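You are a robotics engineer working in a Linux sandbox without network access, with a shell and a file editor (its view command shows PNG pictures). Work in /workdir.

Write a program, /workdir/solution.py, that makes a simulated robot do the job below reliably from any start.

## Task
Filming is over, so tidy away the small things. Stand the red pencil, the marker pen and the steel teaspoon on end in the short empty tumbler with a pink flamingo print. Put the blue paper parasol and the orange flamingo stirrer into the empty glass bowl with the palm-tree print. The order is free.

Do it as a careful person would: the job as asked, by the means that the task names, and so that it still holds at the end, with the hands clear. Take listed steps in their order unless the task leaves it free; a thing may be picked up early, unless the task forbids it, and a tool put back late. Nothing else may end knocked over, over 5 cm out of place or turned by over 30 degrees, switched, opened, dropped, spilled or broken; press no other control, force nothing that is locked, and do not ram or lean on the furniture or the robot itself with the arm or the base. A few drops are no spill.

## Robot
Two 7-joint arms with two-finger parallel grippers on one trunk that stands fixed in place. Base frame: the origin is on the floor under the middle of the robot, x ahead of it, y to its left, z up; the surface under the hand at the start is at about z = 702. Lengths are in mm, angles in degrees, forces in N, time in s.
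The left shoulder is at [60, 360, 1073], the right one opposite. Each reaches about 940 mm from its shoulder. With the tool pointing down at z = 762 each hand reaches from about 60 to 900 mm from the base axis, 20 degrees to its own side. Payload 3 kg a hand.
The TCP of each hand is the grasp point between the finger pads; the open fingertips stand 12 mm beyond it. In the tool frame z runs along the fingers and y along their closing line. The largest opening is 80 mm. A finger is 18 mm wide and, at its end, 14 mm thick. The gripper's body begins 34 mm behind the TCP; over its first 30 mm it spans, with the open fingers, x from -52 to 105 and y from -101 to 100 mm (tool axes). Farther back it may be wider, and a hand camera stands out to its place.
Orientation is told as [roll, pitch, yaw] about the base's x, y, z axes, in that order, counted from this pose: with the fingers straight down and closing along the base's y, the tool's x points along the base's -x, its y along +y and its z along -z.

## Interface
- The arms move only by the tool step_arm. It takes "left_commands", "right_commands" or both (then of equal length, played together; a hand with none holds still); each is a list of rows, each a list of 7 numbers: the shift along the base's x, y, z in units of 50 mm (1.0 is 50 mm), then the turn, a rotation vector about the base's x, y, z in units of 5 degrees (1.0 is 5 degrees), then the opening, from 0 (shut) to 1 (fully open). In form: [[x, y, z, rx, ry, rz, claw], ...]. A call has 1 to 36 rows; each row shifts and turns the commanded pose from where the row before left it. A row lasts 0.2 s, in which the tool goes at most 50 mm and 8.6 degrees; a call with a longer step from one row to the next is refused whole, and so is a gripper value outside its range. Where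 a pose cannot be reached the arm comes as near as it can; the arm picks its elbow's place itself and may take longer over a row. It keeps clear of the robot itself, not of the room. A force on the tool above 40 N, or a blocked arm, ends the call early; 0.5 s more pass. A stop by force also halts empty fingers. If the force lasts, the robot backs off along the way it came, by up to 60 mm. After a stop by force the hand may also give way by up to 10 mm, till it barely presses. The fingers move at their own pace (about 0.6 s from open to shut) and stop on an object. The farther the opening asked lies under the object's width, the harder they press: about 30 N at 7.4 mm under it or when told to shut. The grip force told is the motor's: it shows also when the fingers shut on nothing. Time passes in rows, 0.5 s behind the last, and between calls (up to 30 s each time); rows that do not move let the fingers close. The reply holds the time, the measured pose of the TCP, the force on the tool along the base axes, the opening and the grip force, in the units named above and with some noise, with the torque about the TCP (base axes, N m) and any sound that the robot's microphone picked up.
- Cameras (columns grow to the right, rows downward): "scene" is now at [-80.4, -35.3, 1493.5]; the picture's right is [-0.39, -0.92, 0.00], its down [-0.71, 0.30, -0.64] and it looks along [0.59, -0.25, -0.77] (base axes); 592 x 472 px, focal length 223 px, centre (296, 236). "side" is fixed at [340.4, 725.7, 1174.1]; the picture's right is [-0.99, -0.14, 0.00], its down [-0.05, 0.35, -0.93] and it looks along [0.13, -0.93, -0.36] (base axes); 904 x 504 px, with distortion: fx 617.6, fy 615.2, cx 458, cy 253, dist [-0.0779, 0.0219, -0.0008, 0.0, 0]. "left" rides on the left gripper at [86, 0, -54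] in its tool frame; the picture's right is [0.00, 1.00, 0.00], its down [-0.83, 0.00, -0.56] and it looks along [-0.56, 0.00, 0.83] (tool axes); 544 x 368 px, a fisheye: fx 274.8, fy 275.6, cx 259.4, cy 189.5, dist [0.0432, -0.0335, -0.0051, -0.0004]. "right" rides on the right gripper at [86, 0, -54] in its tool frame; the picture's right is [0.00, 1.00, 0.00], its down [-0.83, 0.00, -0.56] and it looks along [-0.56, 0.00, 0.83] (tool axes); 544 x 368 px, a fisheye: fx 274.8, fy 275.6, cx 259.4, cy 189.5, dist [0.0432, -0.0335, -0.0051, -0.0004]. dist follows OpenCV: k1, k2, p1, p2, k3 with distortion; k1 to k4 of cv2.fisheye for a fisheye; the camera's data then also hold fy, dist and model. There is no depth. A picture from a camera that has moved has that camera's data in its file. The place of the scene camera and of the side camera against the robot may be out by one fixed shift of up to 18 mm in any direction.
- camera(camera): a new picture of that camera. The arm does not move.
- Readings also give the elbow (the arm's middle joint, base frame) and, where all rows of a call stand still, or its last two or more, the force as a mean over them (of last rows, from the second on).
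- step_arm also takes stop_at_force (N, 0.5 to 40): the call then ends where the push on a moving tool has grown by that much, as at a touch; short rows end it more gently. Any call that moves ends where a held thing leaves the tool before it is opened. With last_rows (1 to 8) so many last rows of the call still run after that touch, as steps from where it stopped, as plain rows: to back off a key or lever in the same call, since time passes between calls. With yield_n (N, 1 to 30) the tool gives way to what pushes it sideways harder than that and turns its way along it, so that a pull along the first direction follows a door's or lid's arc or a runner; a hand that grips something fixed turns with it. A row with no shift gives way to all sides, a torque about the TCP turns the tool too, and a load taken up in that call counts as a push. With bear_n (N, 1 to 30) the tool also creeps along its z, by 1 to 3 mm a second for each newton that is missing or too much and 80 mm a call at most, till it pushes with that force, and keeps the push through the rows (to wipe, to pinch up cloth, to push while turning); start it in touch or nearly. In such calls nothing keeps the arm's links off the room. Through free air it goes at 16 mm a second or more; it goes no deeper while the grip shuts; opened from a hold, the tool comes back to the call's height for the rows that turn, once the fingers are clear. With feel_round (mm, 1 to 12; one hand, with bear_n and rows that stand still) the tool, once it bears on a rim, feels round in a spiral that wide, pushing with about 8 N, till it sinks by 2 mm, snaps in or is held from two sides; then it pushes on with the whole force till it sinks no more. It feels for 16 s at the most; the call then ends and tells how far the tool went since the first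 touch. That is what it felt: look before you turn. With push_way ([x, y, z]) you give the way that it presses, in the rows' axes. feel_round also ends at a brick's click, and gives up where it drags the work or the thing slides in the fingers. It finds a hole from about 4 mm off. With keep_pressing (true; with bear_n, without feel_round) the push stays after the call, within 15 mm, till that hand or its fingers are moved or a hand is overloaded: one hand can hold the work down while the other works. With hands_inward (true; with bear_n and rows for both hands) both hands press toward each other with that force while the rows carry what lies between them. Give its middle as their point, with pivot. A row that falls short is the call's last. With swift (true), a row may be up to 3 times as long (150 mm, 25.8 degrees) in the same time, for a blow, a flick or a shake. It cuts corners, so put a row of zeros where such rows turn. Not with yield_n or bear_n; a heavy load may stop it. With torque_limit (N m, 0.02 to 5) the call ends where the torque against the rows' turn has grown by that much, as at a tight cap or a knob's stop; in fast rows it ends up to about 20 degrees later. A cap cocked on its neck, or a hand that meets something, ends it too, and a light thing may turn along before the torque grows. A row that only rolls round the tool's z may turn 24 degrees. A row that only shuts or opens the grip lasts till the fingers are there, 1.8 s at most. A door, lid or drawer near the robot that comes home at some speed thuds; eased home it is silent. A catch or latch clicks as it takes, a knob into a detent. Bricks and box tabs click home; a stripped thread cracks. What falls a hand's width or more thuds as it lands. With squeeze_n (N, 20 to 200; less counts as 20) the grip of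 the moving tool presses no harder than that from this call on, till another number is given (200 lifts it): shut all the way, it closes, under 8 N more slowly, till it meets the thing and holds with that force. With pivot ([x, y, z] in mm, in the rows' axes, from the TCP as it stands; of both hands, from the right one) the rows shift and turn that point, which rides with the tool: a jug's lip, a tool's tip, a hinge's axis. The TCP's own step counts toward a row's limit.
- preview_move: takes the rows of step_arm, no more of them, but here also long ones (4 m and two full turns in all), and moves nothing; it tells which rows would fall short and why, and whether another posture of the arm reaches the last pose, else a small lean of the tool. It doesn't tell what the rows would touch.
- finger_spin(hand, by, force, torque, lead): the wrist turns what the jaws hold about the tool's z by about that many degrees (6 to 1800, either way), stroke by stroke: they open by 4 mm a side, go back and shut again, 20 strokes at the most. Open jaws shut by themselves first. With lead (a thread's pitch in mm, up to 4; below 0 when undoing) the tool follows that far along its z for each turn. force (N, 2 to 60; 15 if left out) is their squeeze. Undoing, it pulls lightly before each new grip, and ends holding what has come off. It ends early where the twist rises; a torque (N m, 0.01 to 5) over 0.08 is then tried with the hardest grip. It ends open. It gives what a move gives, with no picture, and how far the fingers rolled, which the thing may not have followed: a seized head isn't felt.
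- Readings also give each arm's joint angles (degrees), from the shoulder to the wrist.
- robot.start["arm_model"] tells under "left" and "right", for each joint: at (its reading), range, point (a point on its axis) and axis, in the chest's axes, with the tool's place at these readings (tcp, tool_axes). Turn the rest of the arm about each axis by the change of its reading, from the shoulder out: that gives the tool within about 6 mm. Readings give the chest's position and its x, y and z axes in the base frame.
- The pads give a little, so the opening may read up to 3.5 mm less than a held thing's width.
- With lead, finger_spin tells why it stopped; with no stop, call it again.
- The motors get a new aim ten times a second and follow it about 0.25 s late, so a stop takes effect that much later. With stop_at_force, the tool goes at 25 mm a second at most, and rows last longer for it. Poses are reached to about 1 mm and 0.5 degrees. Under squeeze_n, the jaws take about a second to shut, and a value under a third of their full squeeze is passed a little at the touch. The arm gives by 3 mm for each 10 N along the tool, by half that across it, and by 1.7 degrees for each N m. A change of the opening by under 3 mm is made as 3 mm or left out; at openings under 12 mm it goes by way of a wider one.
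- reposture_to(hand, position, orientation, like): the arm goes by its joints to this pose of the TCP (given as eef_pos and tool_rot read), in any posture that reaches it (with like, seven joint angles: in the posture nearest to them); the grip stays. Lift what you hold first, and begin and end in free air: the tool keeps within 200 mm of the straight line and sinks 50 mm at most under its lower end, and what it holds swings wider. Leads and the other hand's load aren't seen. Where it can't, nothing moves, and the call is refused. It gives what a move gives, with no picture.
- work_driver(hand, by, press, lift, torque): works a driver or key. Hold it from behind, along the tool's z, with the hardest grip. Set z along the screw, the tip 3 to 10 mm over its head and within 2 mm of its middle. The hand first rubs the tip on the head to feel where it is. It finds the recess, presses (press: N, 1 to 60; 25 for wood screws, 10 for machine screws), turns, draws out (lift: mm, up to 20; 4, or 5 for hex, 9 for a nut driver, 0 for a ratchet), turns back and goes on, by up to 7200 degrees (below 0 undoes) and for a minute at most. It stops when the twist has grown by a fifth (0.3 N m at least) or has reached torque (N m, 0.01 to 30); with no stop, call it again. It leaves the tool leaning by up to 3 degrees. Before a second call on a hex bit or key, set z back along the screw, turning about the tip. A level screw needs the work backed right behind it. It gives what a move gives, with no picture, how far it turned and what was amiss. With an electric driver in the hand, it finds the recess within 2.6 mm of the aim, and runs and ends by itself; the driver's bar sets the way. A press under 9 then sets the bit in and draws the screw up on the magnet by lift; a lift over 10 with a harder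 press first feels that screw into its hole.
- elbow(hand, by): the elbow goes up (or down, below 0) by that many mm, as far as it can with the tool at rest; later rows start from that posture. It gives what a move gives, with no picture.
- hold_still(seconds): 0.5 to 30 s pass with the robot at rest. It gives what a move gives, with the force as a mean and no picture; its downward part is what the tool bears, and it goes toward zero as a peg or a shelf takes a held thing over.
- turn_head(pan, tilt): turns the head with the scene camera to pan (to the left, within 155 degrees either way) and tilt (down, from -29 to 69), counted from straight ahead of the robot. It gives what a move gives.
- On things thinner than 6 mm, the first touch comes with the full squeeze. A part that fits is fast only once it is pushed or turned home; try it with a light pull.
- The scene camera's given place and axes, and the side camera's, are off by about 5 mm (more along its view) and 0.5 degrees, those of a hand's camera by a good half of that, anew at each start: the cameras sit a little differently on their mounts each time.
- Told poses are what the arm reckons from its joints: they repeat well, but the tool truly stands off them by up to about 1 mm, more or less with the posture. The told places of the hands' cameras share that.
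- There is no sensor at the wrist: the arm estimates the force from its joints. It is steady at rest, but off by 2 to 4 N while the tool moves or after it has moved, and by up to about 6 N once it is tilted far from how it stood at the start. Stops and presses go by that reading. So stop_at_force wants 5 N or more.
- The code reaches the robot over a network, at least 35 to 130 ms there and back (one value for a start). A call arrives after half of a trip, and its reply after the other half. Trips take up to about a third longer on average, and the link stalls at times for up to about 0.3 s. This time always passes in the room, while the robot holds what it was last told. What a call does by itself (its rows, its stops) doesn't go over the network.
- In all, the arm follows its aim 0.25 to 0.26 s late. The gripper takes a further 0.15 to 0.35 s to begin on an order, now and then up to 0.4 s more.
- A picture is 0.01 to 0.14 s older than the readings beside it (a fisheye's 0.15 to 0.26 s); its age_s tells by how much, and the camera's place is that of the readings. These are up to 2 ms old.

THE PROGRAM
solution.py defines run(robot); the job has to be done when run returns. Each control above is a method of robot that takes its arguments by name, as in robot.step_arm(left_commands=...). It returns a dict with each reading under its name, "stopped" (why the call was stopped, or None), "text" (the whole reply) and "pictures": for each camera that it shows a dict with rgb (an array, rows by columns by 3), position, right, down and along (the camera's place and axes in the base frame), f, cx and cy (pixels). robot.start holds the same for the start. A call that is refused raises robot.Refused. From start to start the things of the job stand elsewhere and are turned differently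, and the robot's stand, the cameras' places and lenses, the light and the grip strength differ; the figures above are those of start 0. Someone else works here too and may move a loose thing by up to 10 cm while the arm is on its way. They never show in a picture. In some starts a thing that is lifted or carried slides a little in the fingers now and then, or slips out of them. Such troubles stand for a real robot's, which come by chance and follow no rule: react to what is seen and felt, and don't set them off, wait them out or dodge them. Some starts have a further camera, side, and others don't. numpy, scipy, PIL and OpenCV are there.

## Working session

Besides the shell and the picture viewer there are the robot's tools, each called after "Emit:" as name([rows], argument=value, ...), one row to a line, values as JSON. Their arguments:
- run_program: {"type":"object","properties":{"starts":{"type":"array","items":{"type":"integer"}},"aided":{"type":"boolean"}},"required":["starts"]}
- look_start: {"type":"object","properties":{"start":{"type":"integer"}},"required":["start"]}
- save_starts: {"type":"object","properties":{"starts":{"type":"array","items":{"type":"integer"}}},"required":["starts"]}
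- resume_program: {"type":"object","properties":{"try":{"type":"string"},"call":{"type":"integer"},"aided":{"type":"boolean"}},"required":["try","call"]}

Start 0 reads:
t: 0.0
left_eef_pos: [569.7, 187.9, 1082.4]
left_tool_rot: [0.0, 0.0, 0.0]
left_contact_force: [0.0, 0.0, 0.0]
left_ft_torque: [0.0, 0.0, 0.0]
left_finger_gap: 80.0
left_grip_force: 0.0
left_joint angles: [13.5, -2.1, 5.1, 119.4, 0.2, 62.7, 18.4]
left_elbow: [127.1, 336.0, 1391.9]
right_eef_pos: [614.7, -291.6, 1065.6]
right_tool_rot: [0.0, 0.0, -0.1]
right_contact_force: [0.0, 0.0, 0.0]
right_ft_torque: [0.0, 0.0, 0.0]
right_finger_gap: 80.0
right_grip_force: 0.0
right_joint angles: [4.9, 2.3, 2.2, 116.6, -0.1, 61.1, 7.2]
right_elbow: [154.0, -349.0, 1384.9]
chest position: [-0.0, 0.1, 1072.8]
chest axes: [[1.0, -0.0002, 0.0], [0.0002, 1.0, 0.0], [0.0, 0.0, 1.0]]
head pan, tilt: [-22.9, 50.1]
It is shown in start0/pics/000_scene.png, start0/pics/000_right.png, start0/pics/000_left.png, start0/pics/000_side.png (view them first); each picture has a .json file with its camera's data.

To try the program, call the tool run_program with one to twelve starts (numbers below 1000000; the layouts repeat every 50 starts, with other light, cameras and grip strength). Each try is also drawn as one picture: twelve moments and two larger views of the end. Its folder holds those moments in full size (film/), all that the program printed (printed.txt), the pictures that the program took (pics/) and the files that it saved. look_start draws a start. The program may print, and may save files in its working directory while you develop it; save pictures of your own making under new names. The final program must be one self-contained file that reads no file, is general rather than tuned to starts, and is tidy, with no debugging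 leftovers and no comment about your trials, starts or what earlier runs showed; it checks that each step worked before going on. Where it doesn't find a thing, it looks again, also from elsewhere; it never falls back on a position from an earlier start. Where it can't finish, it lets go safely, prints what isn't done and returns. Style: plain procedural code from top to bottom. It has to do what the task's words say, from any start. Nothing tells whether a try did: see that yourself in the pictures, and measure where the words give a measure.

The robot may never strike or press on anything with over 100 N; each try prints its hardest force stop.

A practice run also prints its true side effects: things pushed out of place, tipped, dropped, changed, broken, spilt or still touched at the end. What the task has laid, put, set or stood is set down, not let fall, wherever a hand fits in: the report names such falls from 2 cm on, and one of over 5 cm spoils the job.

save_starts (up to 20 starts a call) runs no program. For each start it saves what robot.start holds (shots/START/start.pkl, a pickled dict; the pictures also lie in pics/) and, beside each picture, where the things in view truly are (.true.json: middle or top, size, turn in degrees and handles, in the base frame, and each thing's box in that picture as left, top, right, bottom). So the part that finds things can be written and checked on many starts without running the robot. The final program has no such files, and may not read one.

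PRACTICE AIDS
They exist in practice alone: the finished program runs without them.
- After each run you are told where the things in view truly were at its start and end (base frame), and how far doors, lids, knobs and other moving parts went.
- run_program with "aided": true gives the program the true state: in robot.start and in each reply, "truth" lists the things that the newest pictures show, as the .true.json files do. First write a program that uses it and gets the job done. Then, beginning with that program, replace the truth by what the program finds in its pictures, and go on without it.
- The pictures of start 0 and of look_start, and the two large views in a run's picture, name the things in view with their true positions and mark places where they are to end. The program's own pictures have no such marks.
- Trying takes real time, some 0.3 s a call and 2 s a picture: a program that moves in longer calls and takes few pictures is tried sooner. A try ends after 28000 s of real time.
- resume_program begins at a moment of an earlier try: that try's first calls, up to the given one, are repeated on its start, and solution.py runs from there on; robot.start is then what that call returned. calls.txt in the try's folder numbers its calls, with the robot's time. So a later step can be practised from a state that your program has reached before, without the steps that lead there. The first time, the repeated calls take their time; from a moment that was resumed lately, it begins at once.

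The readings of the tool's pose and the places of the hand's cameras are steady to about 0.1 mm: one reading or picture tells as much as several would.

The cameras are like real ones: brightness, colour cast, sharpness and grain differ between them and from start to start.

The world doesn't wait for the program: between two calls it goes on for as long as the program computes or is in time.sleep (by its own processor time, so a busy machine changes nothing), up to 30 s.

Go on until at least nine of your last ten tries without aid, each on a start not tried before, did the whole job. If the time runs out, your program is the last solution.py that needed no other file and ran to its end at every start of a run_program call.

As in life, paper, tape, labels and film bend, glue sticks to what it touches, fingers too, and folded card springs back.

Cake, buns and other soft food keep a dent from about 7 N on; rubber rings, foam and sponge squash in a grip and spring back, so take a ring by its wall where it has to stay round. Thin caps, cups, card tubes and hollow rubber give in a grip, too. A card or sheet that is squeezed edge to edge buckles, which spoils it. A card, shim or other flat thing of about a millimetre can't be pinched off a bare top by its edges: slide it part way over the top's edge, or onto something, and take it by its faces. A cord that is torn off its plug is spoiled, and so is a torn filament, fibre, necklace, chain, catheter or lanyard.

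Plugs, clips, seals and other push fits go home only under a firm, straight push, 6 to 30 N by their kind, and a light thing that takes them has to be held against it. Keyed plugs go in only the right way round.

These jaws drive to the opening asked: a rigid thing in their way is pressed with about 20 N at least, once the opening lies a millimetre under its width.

```bash
cd /workdir; ls -laR . | head -50; cat start0/pics/*.json; nproc; free -g; python3 -c "import sys; print(sys.version)"; pip list 2>/dev/null
```

```text
.:
total 16
drwxr-xr-x  4 agent agent 4096 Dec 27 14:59 .
drwxr-xr-x 22 root  root  4096 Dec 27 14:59 ..
drwxr-xr-x  2 agent agent 4096 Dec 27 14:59 pics
drwxr-xr-x  3 agent agent 4096 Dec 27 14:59 start0

./pics:
total 8
drwxr-xr-x 2 agent agent 4096 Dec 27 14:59 .
drwxr-xr-x 4 agent agent 4096 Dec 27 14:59 ..

./start0:
total 12
drwxr-xr-x 3 agent agent 4096 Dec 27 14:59 .
drwxr-xr-x 4 agent agent 4096 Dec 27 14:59 ..
drwxr-xr-x 2 agent agent 4096 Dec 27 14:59 pics

./start0/pics:
total 1740
drwxr-xr-x 2 agent agent   4096 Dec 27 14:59 .
drwxr-xr-x 3 agent agent   4096 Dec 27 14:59 ..
-rw-r--r-- 1 agent agent    271 Jan  1  1970 000_left.json
-rw-r--r-- 1 agent agent 304509 Jan  1  1970 000_left.png
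-rw-r--r-- 1 agent agent    274 Jan  1  1970 000_right.json
-rw-r--r-- 1 agent agent 305951 Jan  1  1970 000_right.png
-rw-r--r-- 1 agent agent    192 Jan  1  1970 000_scene.json
-rw-r--r-- 1 agent agent 387755 Jan  1  1970 000_scene.png
-rw-r--r-- 1 agent agent    272 Jan  1  1970 000_side.json
-rw-r--r-- 1 agent agent 752439 Jan  1  1970 000_side.png
{"position": [483.8, 188.3, 1136.9], "right": [0.0017, 1.0, -0.0013], "down": [0.8269, -0.0008, 0.5624], "along": [0.5624, -0.0019, -0.8269], "f": 274.8, "cx": 259.4, "cy": 189.5, "fy": 275.6, "dist": [0.0432, -0.0335, -0.0051, -0.0004], "model": "fisheye", "age_s": 0.2}{"position": [528.5, -290.9, 1119.8], "right": [0.0039, 1.0, -0.0004], "down": [0.8267, -0.0031, 0.5626], "along": [0.5626, -0.0025, -0.8267], "f": 274.8, "cx": 259.4, "cy": 189.5, "fy": 275.6, "dist": [0.0432, -0.0335, -0.0051, -0.0004], "model": "fisheye", "age_s": 0.257}{"position": [-80.4, -35.3, 1493.5], "right": [-0.3895, -0.921, 0.0], "down": [-0.7063, 0.2988, -0.6417], "along": [0.591, -0.25, -0.7669], "f": 222.8, "cx": 296.0, "cy": 236.0, "age_s": 0.04}{"position": [340.4, 725.7, 1174.1], "right": [-0.9908, -0.135, 0.0], "down": [-0.0482, 0.3536, -0.9342], "along": [0.1261, -0.9256, -0.3568], "f": 617.6, "cx": 458.0, "cy": 253.0, "fy": 615.2, "dist": [-0.0779, 0.0219, -0.0008, 0.0, 0], "model": "radial", "age_s": 0.089}2
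               total        used        free      shared  buff/cache   available
Mem:               3           0           3           0           0           3
Swap:              0           0           0
3.13.15 (main, Aug  5 2026, 12:25:43) [GCC 15.3.0]
```

View /workdir/start0/pics/000_scene.png

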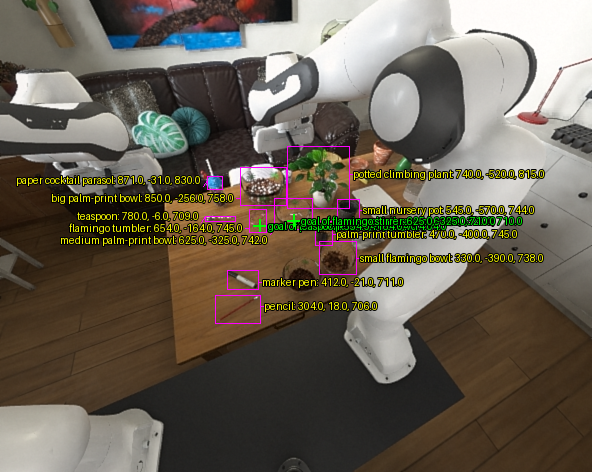

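View /workdir/start0/pics/000_right.png

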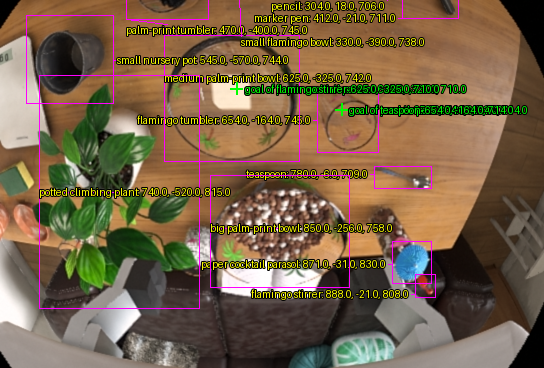

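View /workdir/start0/pics/000_left.png

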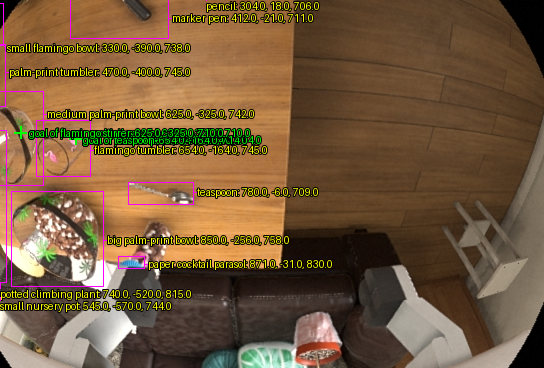

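View /workdir/start0/pics/000_side.png

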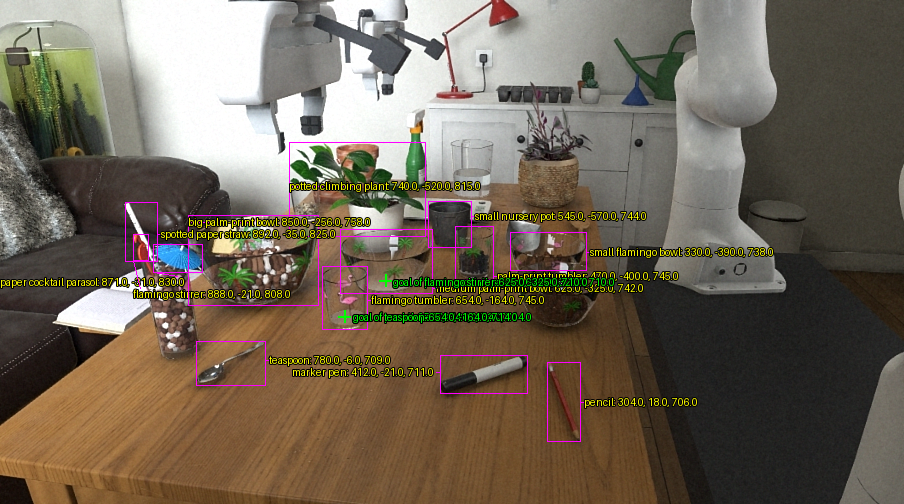

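Emit:
save_starts(starts=[0,1,2,3,4,5,6,7,8,9,10,11,12,13,14,15,16,17,18,19])

```text
shots/0: start.pkl, pics/000_scene.true.json, pics/000_right.true.json, pics/000_left.true.json, pics/000_side.true.json
shots/1: start.pkl, pics/000_scene.true.json, pics/000_right.true.json, pics/000_left.true.json, pics/000_side.true.json
shots/2: start.pkl, pics/000_scene.true.json, pics/000_right.true.json, pics/000_left.true.json, pics/000_side.true.json
shots/3: start.pkl, pics/000_scene.true.json, pics/000_right.true.json, pics/000_left.true.json, pics/000_side.true.json
shots/4: start.pkl, pics/000_scene.true.json, pics/000_right.true.json, pics/000_left.true.json, pics/000_side.true.json
shots/5: start.pkl, pics/000_scene.true.json, pics/000_right.true.json, pics/000_left.true.json, pics/000_side.true.json
shots/6: start.pkl, pics/000_scene.true.json, pics/000_right.true.json, pics/000_left.true.json, pics/000_side.true.json
shots/7: start.pkl, pics/000_scene.true.json, pics/000_right.true.json, pics/000_left.true.json, pics/000_side.true.json
shots/8: start.pkl, pics/000_scene.true.json, pics/000_right.true.json, pics/000_left.true.json, pics/000_side.true.json
shots/9: start.pkl, pics/000_scene.true.json, pics/000_right.true.json, pics/000_left.true.json, pics/000_side.true.json
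shots/10: start.pkl, pics/000_scene.true.json, pics/000_right.true.json, pics/000_left.true.json, pics/000_side.true.json
shots/11: start.pkl, pics/000_scene.true.json, pics/000_right.true.json, pics/000_left.true.json, pics/000_side.true.json
shots/12: start.pkl, pics/000_scene.true.json, pics/000_right.true.json, pics/000_left.true.json, pics/000_side.true.json
shots/13: start.pkl, pics/000_scene.true.json, pics/000_right.true.json, pics/000_left.true.json, pics/000_side.true.json
shots/14: start.pkl, pics/000_scene.true.json, pics/000_right.true.json, pics/000_left.true.json, pics/000_side.true.json
shots/15: start.pkl, pics/000_scene.true.json, pics/000_right.true.json, pics/000_left.true.json, pics/000_side.true.json
shots/16: start.pkl, pics/000_scene.true.json, pics/000_right.true.json, pics/000_left.true.json, pics/000_side.true.json
shots/17: start.pkl, pics/000_scene.true.json, pics/000_right.true.json, pics/000_left.true.json, pics/000_side.true.json
shots/18: start.pkl, pics/000_scene.true.json, pics/000_right.true.json, pics/000_left.true.json, pics/000_side.true.json
shots/19: start.pkl, pics/000_scene.true.json, pics/000_right.true.json, pics/000_left.true.json, pics/000_side.true.json
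```

```bash
cd /workdir; cat shots/0/pics/000_side.true.json; echo; cat shots/0/pics/000_right.true.json; echo; python3 -c "
import pickle
s=pickle.load(open('shots/0/start.pkl','rb'))
for k,v in s.items():
    if k=='pictures':
        for n,p in v.items(): print(n,{a:(b if a!='rgb' else b.shape) for a,b in p.items()})
    else: print(k,v)
"
```

```text
{"time_s": 0.0, "things": [{"name": "pencil", "centre": [304.0, 18.0, 706.0], "size": [172.0, 8.0, 8.0], "yaw": 102.0, "tilt": 0, "foot_top_z": [702.0, 710.0], "box": [547, 362, 580, 441]}, {"name": "flamingo tumbler", "centre": [654.0, -164.0, 745.0], "size": [73.0, 71.0, 85.0], "yaw": -151.0, "tilt": 0, "foot_top_z": [702.0, 787.0], "box": [322, 266, 367, 329]}, {"name": "marker pen", "centre": [412.0, -21.0, 711.0], "size": [135.0, 20.0, 18.0], "yaw": 39.0, "tilt": 0, "foot_top_z": [702.0, 720.0], "box": [440, 355, 527, 393]}, {"name": "teaspoon", "centre": [780.0, -6.0, 709.0], "size": [140.0, 29.0, 14.0], "yaw": 76.0, "tilt": 0, "foot_top_z": [702.0, 716.0], "handles": [[776.0, -25.0, 709.0]], "box": [196, 341, 265, 385]}, {"name": "paper cocktail parasol", "centre": [871.0, -31.0, 830.0], "size": [67.0, 67.0, 100.0], "yaw": -85.0, "tilt": 28, "foot_top_z": [770.0, 891.0], "box": [153, 244, 202, 272]}, {"name": "medium palm-print bowl", "centre": [625.0, -325.0, 742.0], "size": [170.0, 170.0, 81.0], "yaw": -85.0, "tilt": 0, "foot_top_z": [702.0, 783.0], "box": [340, 229, 432, 293]}, {"name": "flamingo stirrer", "centre": [888.0, -21.0, 808.0], "size": [21.0, 6.0, 196.0], "yaw": -89.0, "tilt": 16, "foot_top_z": [711.0, 905.0], "box": [133, 234, 148, 260]}, {"name": "palm-print tumbler", "centre": [470.0, -400.0, 745.0], "size": [73.0, 71.0, 85.0], "yaw": -90.0, "tilt": 0, "foot_top_z": [702.0, 787.0], "box": [455,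 226, 493, 279]}, {"name": "potted climbing plant", "centre": [740.0, -520.0, 815.0], "size": [302.0, 312.0, 226.0], "yaw": -90.0, "tilt": 0, "foot_top_z": [702.0, 928.0], "box": [289, 142, 425, 236]}, {"name": "big palm-print bowl", "centre": [850.0, -256.0, 758.0], "size": [227.0, 227.0, 113.0], "yaw": -90.0, "tilt": 0, "foot_top_z": [702.0, 815.0], "box": [188, 215, 318, 305]}, {"name": "small nursery pot", "centre": [545.0, -570.0, 744.0], "size": [95.0, 95.0, 85.0], "yaw": -90.0, "tilt": 0, "foot_top_z": [702.0, 787.0], "box": [428, 201, 471, 247]}, {"name": "spotted paper straw", "centre": [892.0, -35.0, 825.0], "size": [7.0, 6.0, 230.0], "yaw": -88.0, "tilt": 17, "foot_top_z": [714.0, 936.0], "box": [125, 202, 157, 261]}, {"name": "small flamingo bowl", "centre": [330.0, -390.0, 738.0], "size": [144.0, 144.0, 73.0], "yaw": -90.0, "tilt": 0, "foot_top_z": [702.0, 775.0], "box": [510, 232, 586, 270]}]}
{"time_s": 0.0, "things": [{"name": "pencil", "centre": [304.0, 18.0, 706.0], "size": [172.0, 8.0, 8.0], "yaw": 102.0, "tilt": 0, "foot_top_z": [702.0, 710.0], "box": [391, -94, 495, -29]}, {"name": "flamingo tumbler", "centre": [654.0, -164.0, 745.0], "size": [73.0, 71.0, 85.0], "yaw": -151.0, "tilt": 0, "foot_top_z": [702.0, 787.0], "box": [317, 88, 378, 152]}, {"name": "marker pen", "centre": [412.0, -21.0, 711.0], "size": [135.0, 20.0, 18.0], "yaw": 39.0, "tilt": 0, "foot_top_z": [702.0, 720.0], "box": [402, -63, 458, 18]}, {"name": "teaspoon", "centre": [780.0, -6.0, 709.0], "size": [140.0, 29.0, 14.0], "yaw": 76.0, "tilt": 0, "foot_top_z": [702.0, 716.0], "handles": [[776.0, -25.0, 709.0]], "box": [374, 166, 431, 188]}, {"name": "paper cocktail parasol", "centre": [871.0, -31.0, 830.0], "size": [67.0, 67.0, 100.0], "yaw": -85.0, "tilt": 28, "foot_top_z": [770.0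, 891.0], "box": [392, 241, 431, 283]}, {"name": "medium palm-print bowl", "centre": [625.0, -325.0, 742.0], "size": [170.0, 170.0, 81.0], "yaw": -85.0, "tilt": 0, "foot_top_z": [702.0, 783.0], "box": [164, 35, 299, 161]}, {"name": "flamingo stirrer", "centre": [888.0, -21.0, 808.0], "size": [21.0, 6.0, 196.0], "yaw": -89.0, "tilt": 16, "foot_top_z": [711.0, 905.0], "box": [415, 274, 435, 297]}, {"name": "palm-print tumbler", "centre": [470.0, -400.0, 745.0], "size": [73.0, 71.0, 85.0], "yaw": -90.0, "tilt": 0, "foot_top_z": [702.0, 787.0], "box": [126, -50, 208, 19]}, {"name": "potted climbing plant", "centre": [740.0, -520.0, 815.0], "size": [302.0, 312.0, 226.0], "yaw": -90.0, "tilt": 0, "foot_top_z": [702.0, 928.0], "box": [39, 75, 199, 308]}, {"name": "big palm-print bowl", "centre": [850.0, -256.0, 758.0], "size": [227.0, 227.0, 113.0], "yaw": -90.0, "tilt": 0, "foot_top_z": [702.0, 815.0], "box": [210, 175, 349, 287]}, {"name": "small nursery pot", "centre": [545.0, -570.0, 744.0], "size": [95.0, 95.0, 85.0], "yaw": -90.0, "tilt": 0, "foot_top_z": [702.0, 787.0], "box": [26, 15, 113, 103]}, {"name": "spotted paper straw", "centre": [892.0, -35.0, 825.0], "size": [7.0, 6.0, 230.0], "yaw": -88.0, "tilt": 17, "foot_top_z": [714.0, 936.0]}, {"name": "small flamingo bowl", "centre": [330.0, -390.0, 738.0], "size": [144.0, 144.0, 73.0], "yaw": -90.0, "tilt": 0, "foot_top_z": [702.0, 775.0], "box": [91, -119, 237, -41]}]}
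stopped None
text t: 0.0
left_eef_pos: [569.7, 187.9, 1082.4]
left_tool_rot: [0.0, 0.0, 0.0]
left_contact_force: [0.0, 0.0, 0.0]
left_ft_torque: [0.0, 0.0, 0.0]
left_finger_gap: 80.0
left_grip_force: 0.0
left_joint angles: [13.5, -2.1, 5.1, 119.4, 0.2, 62.7, 18.4]
left_elbow: [127.1, 336.0, 1391.9]
right_eef_pos: [614.7, -291.6, 1065.6]
right_tool_rot: [0.0, 0.0, -0.1]
right_contact_force: [0.0, 0.0, 0.0]
right_ft_torque: [0.0, 0.0, 0.0]
right_finger_gap: 80.0
right_grip_force: 0.0
right_joint angles: [4.9, 2.3, 2.2, 116.6, -0.1, 61.1, 7.2]
right_elbow: [154.0, -349.0, 1384.9]
chest position: [-0.0, 0.1, 1072.8]
chest axes: [[1.0, -0.0002, 0.0], [0.0002, 1.0, 0.0], [0.0, 0.0, 1.0]]
head pan, tilt: [-22.9, 50.1]
t 0.0
left_eef_pos [569.7, 187.9, 1082.4]
left_tool_rot [0.0, 0.0, 0.0]
left_contact_force [0.0, 0.0, 0.0]
left_ft_torque [0.0, 0.0, 0.0]
left_finger_gap 80.0
left_grip_force 0.0
left_joint angles [13.5, -2.1, 5.1, 119.4, 0.2, 62.7, 18.4]
left_elbow [127.1, 336.0, 1391.9]
right_eef_pos [614.7, -291.6, 1065.6]
right_tool_rot [0.0, 0.0, -0.1]
right_contact_force [0.0, 0.0, 0.0]
right_ft_torque [0.0, 0.0, 0.0]
right_finger_gap 80.0
right_grip_force 0.0
right_joint angles [4.9, 2.3, 2.2, 116.6, -0.1, 61.1, 7.2]
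right_elbow [154.0, -349.0, 1384.9]
chest position [-0.0, 0.1, 1072.8]
chest axes [[1.0, -0.0002, 0.0], [0.0002, 1.0, 0.0], [0.0, 0.0, 1.0]]
head pan, tilt [-22.9, 50.1]
scene {'position': array([ -80.4,  -35.3, 1493.5]), 'right': array([-0.3895, -0.921 ,  0.    ]), 'down': array([-0.7063,  0.2988, -0.6417]), 'along': array([ 0.591 , -0.25  , -0.7669]), 'f': 222.8, 'cx': 296.0, 'cy': 236.0, 'age_s': 0.04, 'rgb': (472, 592, 3)}
right {'position': array([ 528.5, -290.9, 1119.8]), 'right': array([ 3.9e-03,  1.0e+00, -4.0e-04]), 'down': array([ 0.8267, -0.0031,  0.5626]), 'along': array([ 0.5626, -0.0025, -0.8267]), 'f': 274.8, 'cx': 259.4, 'cy': 189.5, 'fy': 275.6, 'dist': array([ 0.0432, -0.0335, -0.0051, -0.0004]), 'model': 'fisheye', 'age_s': 0.257, 'rgb': (368, 544, 3)}
left {'position': array([ 483.8,  188.3, 1136.9]), 'right': array([ 0.0017,  1.    , -0.0013]), 'down': array([ 8.269e-01, -8.000e-04,  5.624e-01]), 'along': array([ 0.5624, -0.0019, -0.8269]), 'f': 274.8, 'cx': 259.4, 'cy': 189.5, 'fy': 275.6, 'dist': array([ 0.0432, -0.0335, -0.0051, -0.0004]), 'model': 'fisheye', 'age_s': 0.2, 'rgb': (368, 544, 3)}
side {'position': array([ 340.4,  725.7, 1174.1]), 'right': array([-0.9908, -0.135 ,  0.    ]), 'down': array([-0.0482,  0.3536, -0.9342]), 'along': array([ 0.1261, -0.9256, -0.3568]), 'f': 617.6, 'cx': 458.0, 'cy': 253.0, 'fy': 615.2, 'dist': array([-0.0779,  0.0219, -0.0008,  0.    ,  0.    ]), 'model': 'radial', 'age_s': 0.089, 'rgb': (504, 904, 3)}
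arm_model {'left': {'at': [13.48, -2.14, 5.08, 119.38, 0.22, 62.74, 18.45], 'range': [[-164.0, 164.0], [-99.0, 99.0], [-164.0, 164.0], [6.0, 174.0], [-164.0, 164.0], [-33.0, 179.0], [-209.0, 119.0]], 'point': [[60.0, 360.0, 0.0], [60.0, 360.0, 0.0], [48.5, 362.7, 315.8], [126.7, 336.5, 318.8], [486.2, 216.1, 216.3], [486.2, 216.1, 216.3], [569.7, 188.2, 109.4]], 'axis': [[0.0, 0.0, -1.0], [0.2332, 0.9724, 0.0], [0.0363, -0.0087, -0.9993], [0.3184, 0.948, 0.0033], [-0.8432, 0.2816, 0.4579], [0.3167, 0.9485, 0.0], [-0.0001, 0.0001, 1.0]], 'slides': [False, False, False, False, False, False, False], 'tcp': [569.7, 188.2, 9.4], 'tool_axes': [[-1.0, 0.0003, -0.0001], [0.0003, 1.0, -0.0001], [0.0001, -0.0001, -1.0]]}, 'right': {'at': [4.92, 2.27, 2.15, 116.56, -0.08, 61.15, 7.23], 'range': [[-164.0, 164.0], [-99.0, 99.0], [-164.0, 164.0], [6.0, 174.0], [-164.0, 164.0], [-33.0, 179.0], [-209.0, 119.0]], 'point': [[60.0, -360.0, 0.0], [60.0, -360.0, 0.0], [72.5, -358.9, 315.8], [154.3, -348.8, 312.5], [527.6, -302.3, 199.6], [527.6, -302.3, 199.6], [614.9, -291.4, 92.6]], 'axis': [[0.0, 0.0, 1.0], [-0.0857, 0.9963, 0.0], [0.0394, 0.0034, 0.9992], [-0.123, 0.9924, 0.0015], [0.8693, 0.1085, -0.4822], [-0.1237, 0.9923, 0.0002], [0.0004, 0.0003, -1.0]], 'slides': [False, False, False, False, False, False, False], 'tcp': [615.0, -291.4, -7.4], 'tool_axes': [[-1.0, 0.0022, -0.0004], [0.0022, 1.0, 0.0003], [0.0004, 0.0003, -1.0]]}}
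```

Emit:
save_starts(starts=[20,21,22,23,24,25,26,27,28,29])

```text
shots/20: start.pkl, pics/000_scene.true.json, pics/000_right.true.json, pics/000_left.true.json, pics/000_side.true.json
shots/21: start.pkl, pics/000_scene.true.json, pics/000_right.true.json, pics/000_left.true.json, pics/000_side.true.json
shots/22: start.pkl, pics/000_scene.true.json, pics/000_right.true.json, pics/000_left.true.json, pics/000_side.true.json
shots/23: start.pkl, pics/000_scene.true.json, pics/000_right.true.json, pics/000_left.true.json, pics/000_side.true.json
shots/24: start.pkl, pics/000_scene.true.json, pics/000_right.true.json, pics/000_left.true.json, pics/000_side.true.json
shots/25: start.pkl, pics/000_scene.true.json, pics/000_right.true.json, pics/000_left.true.json, pics/000_side.true.json
shots/26: start.pkl, pics/000_scene.true.json, pics/000_right.true.json, pics/000_left.true.json, pics/000_side.true.json
shots/27: start.pkl, pics/000_scene.true.json, pics/000_right.true.json, pics/000_left.true.json, pics/000_side.true.json
shots/28: start.pkl, pics/000_scene.true.json, pics/000_right.true.json, pics/000_left.true.json, pics/000_side.true.json
shots/29: start.pkl, pics/000_scene.true.json, pics/000_right.true.json, pics/000_left.true.json, pics/000_side.true.json
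```

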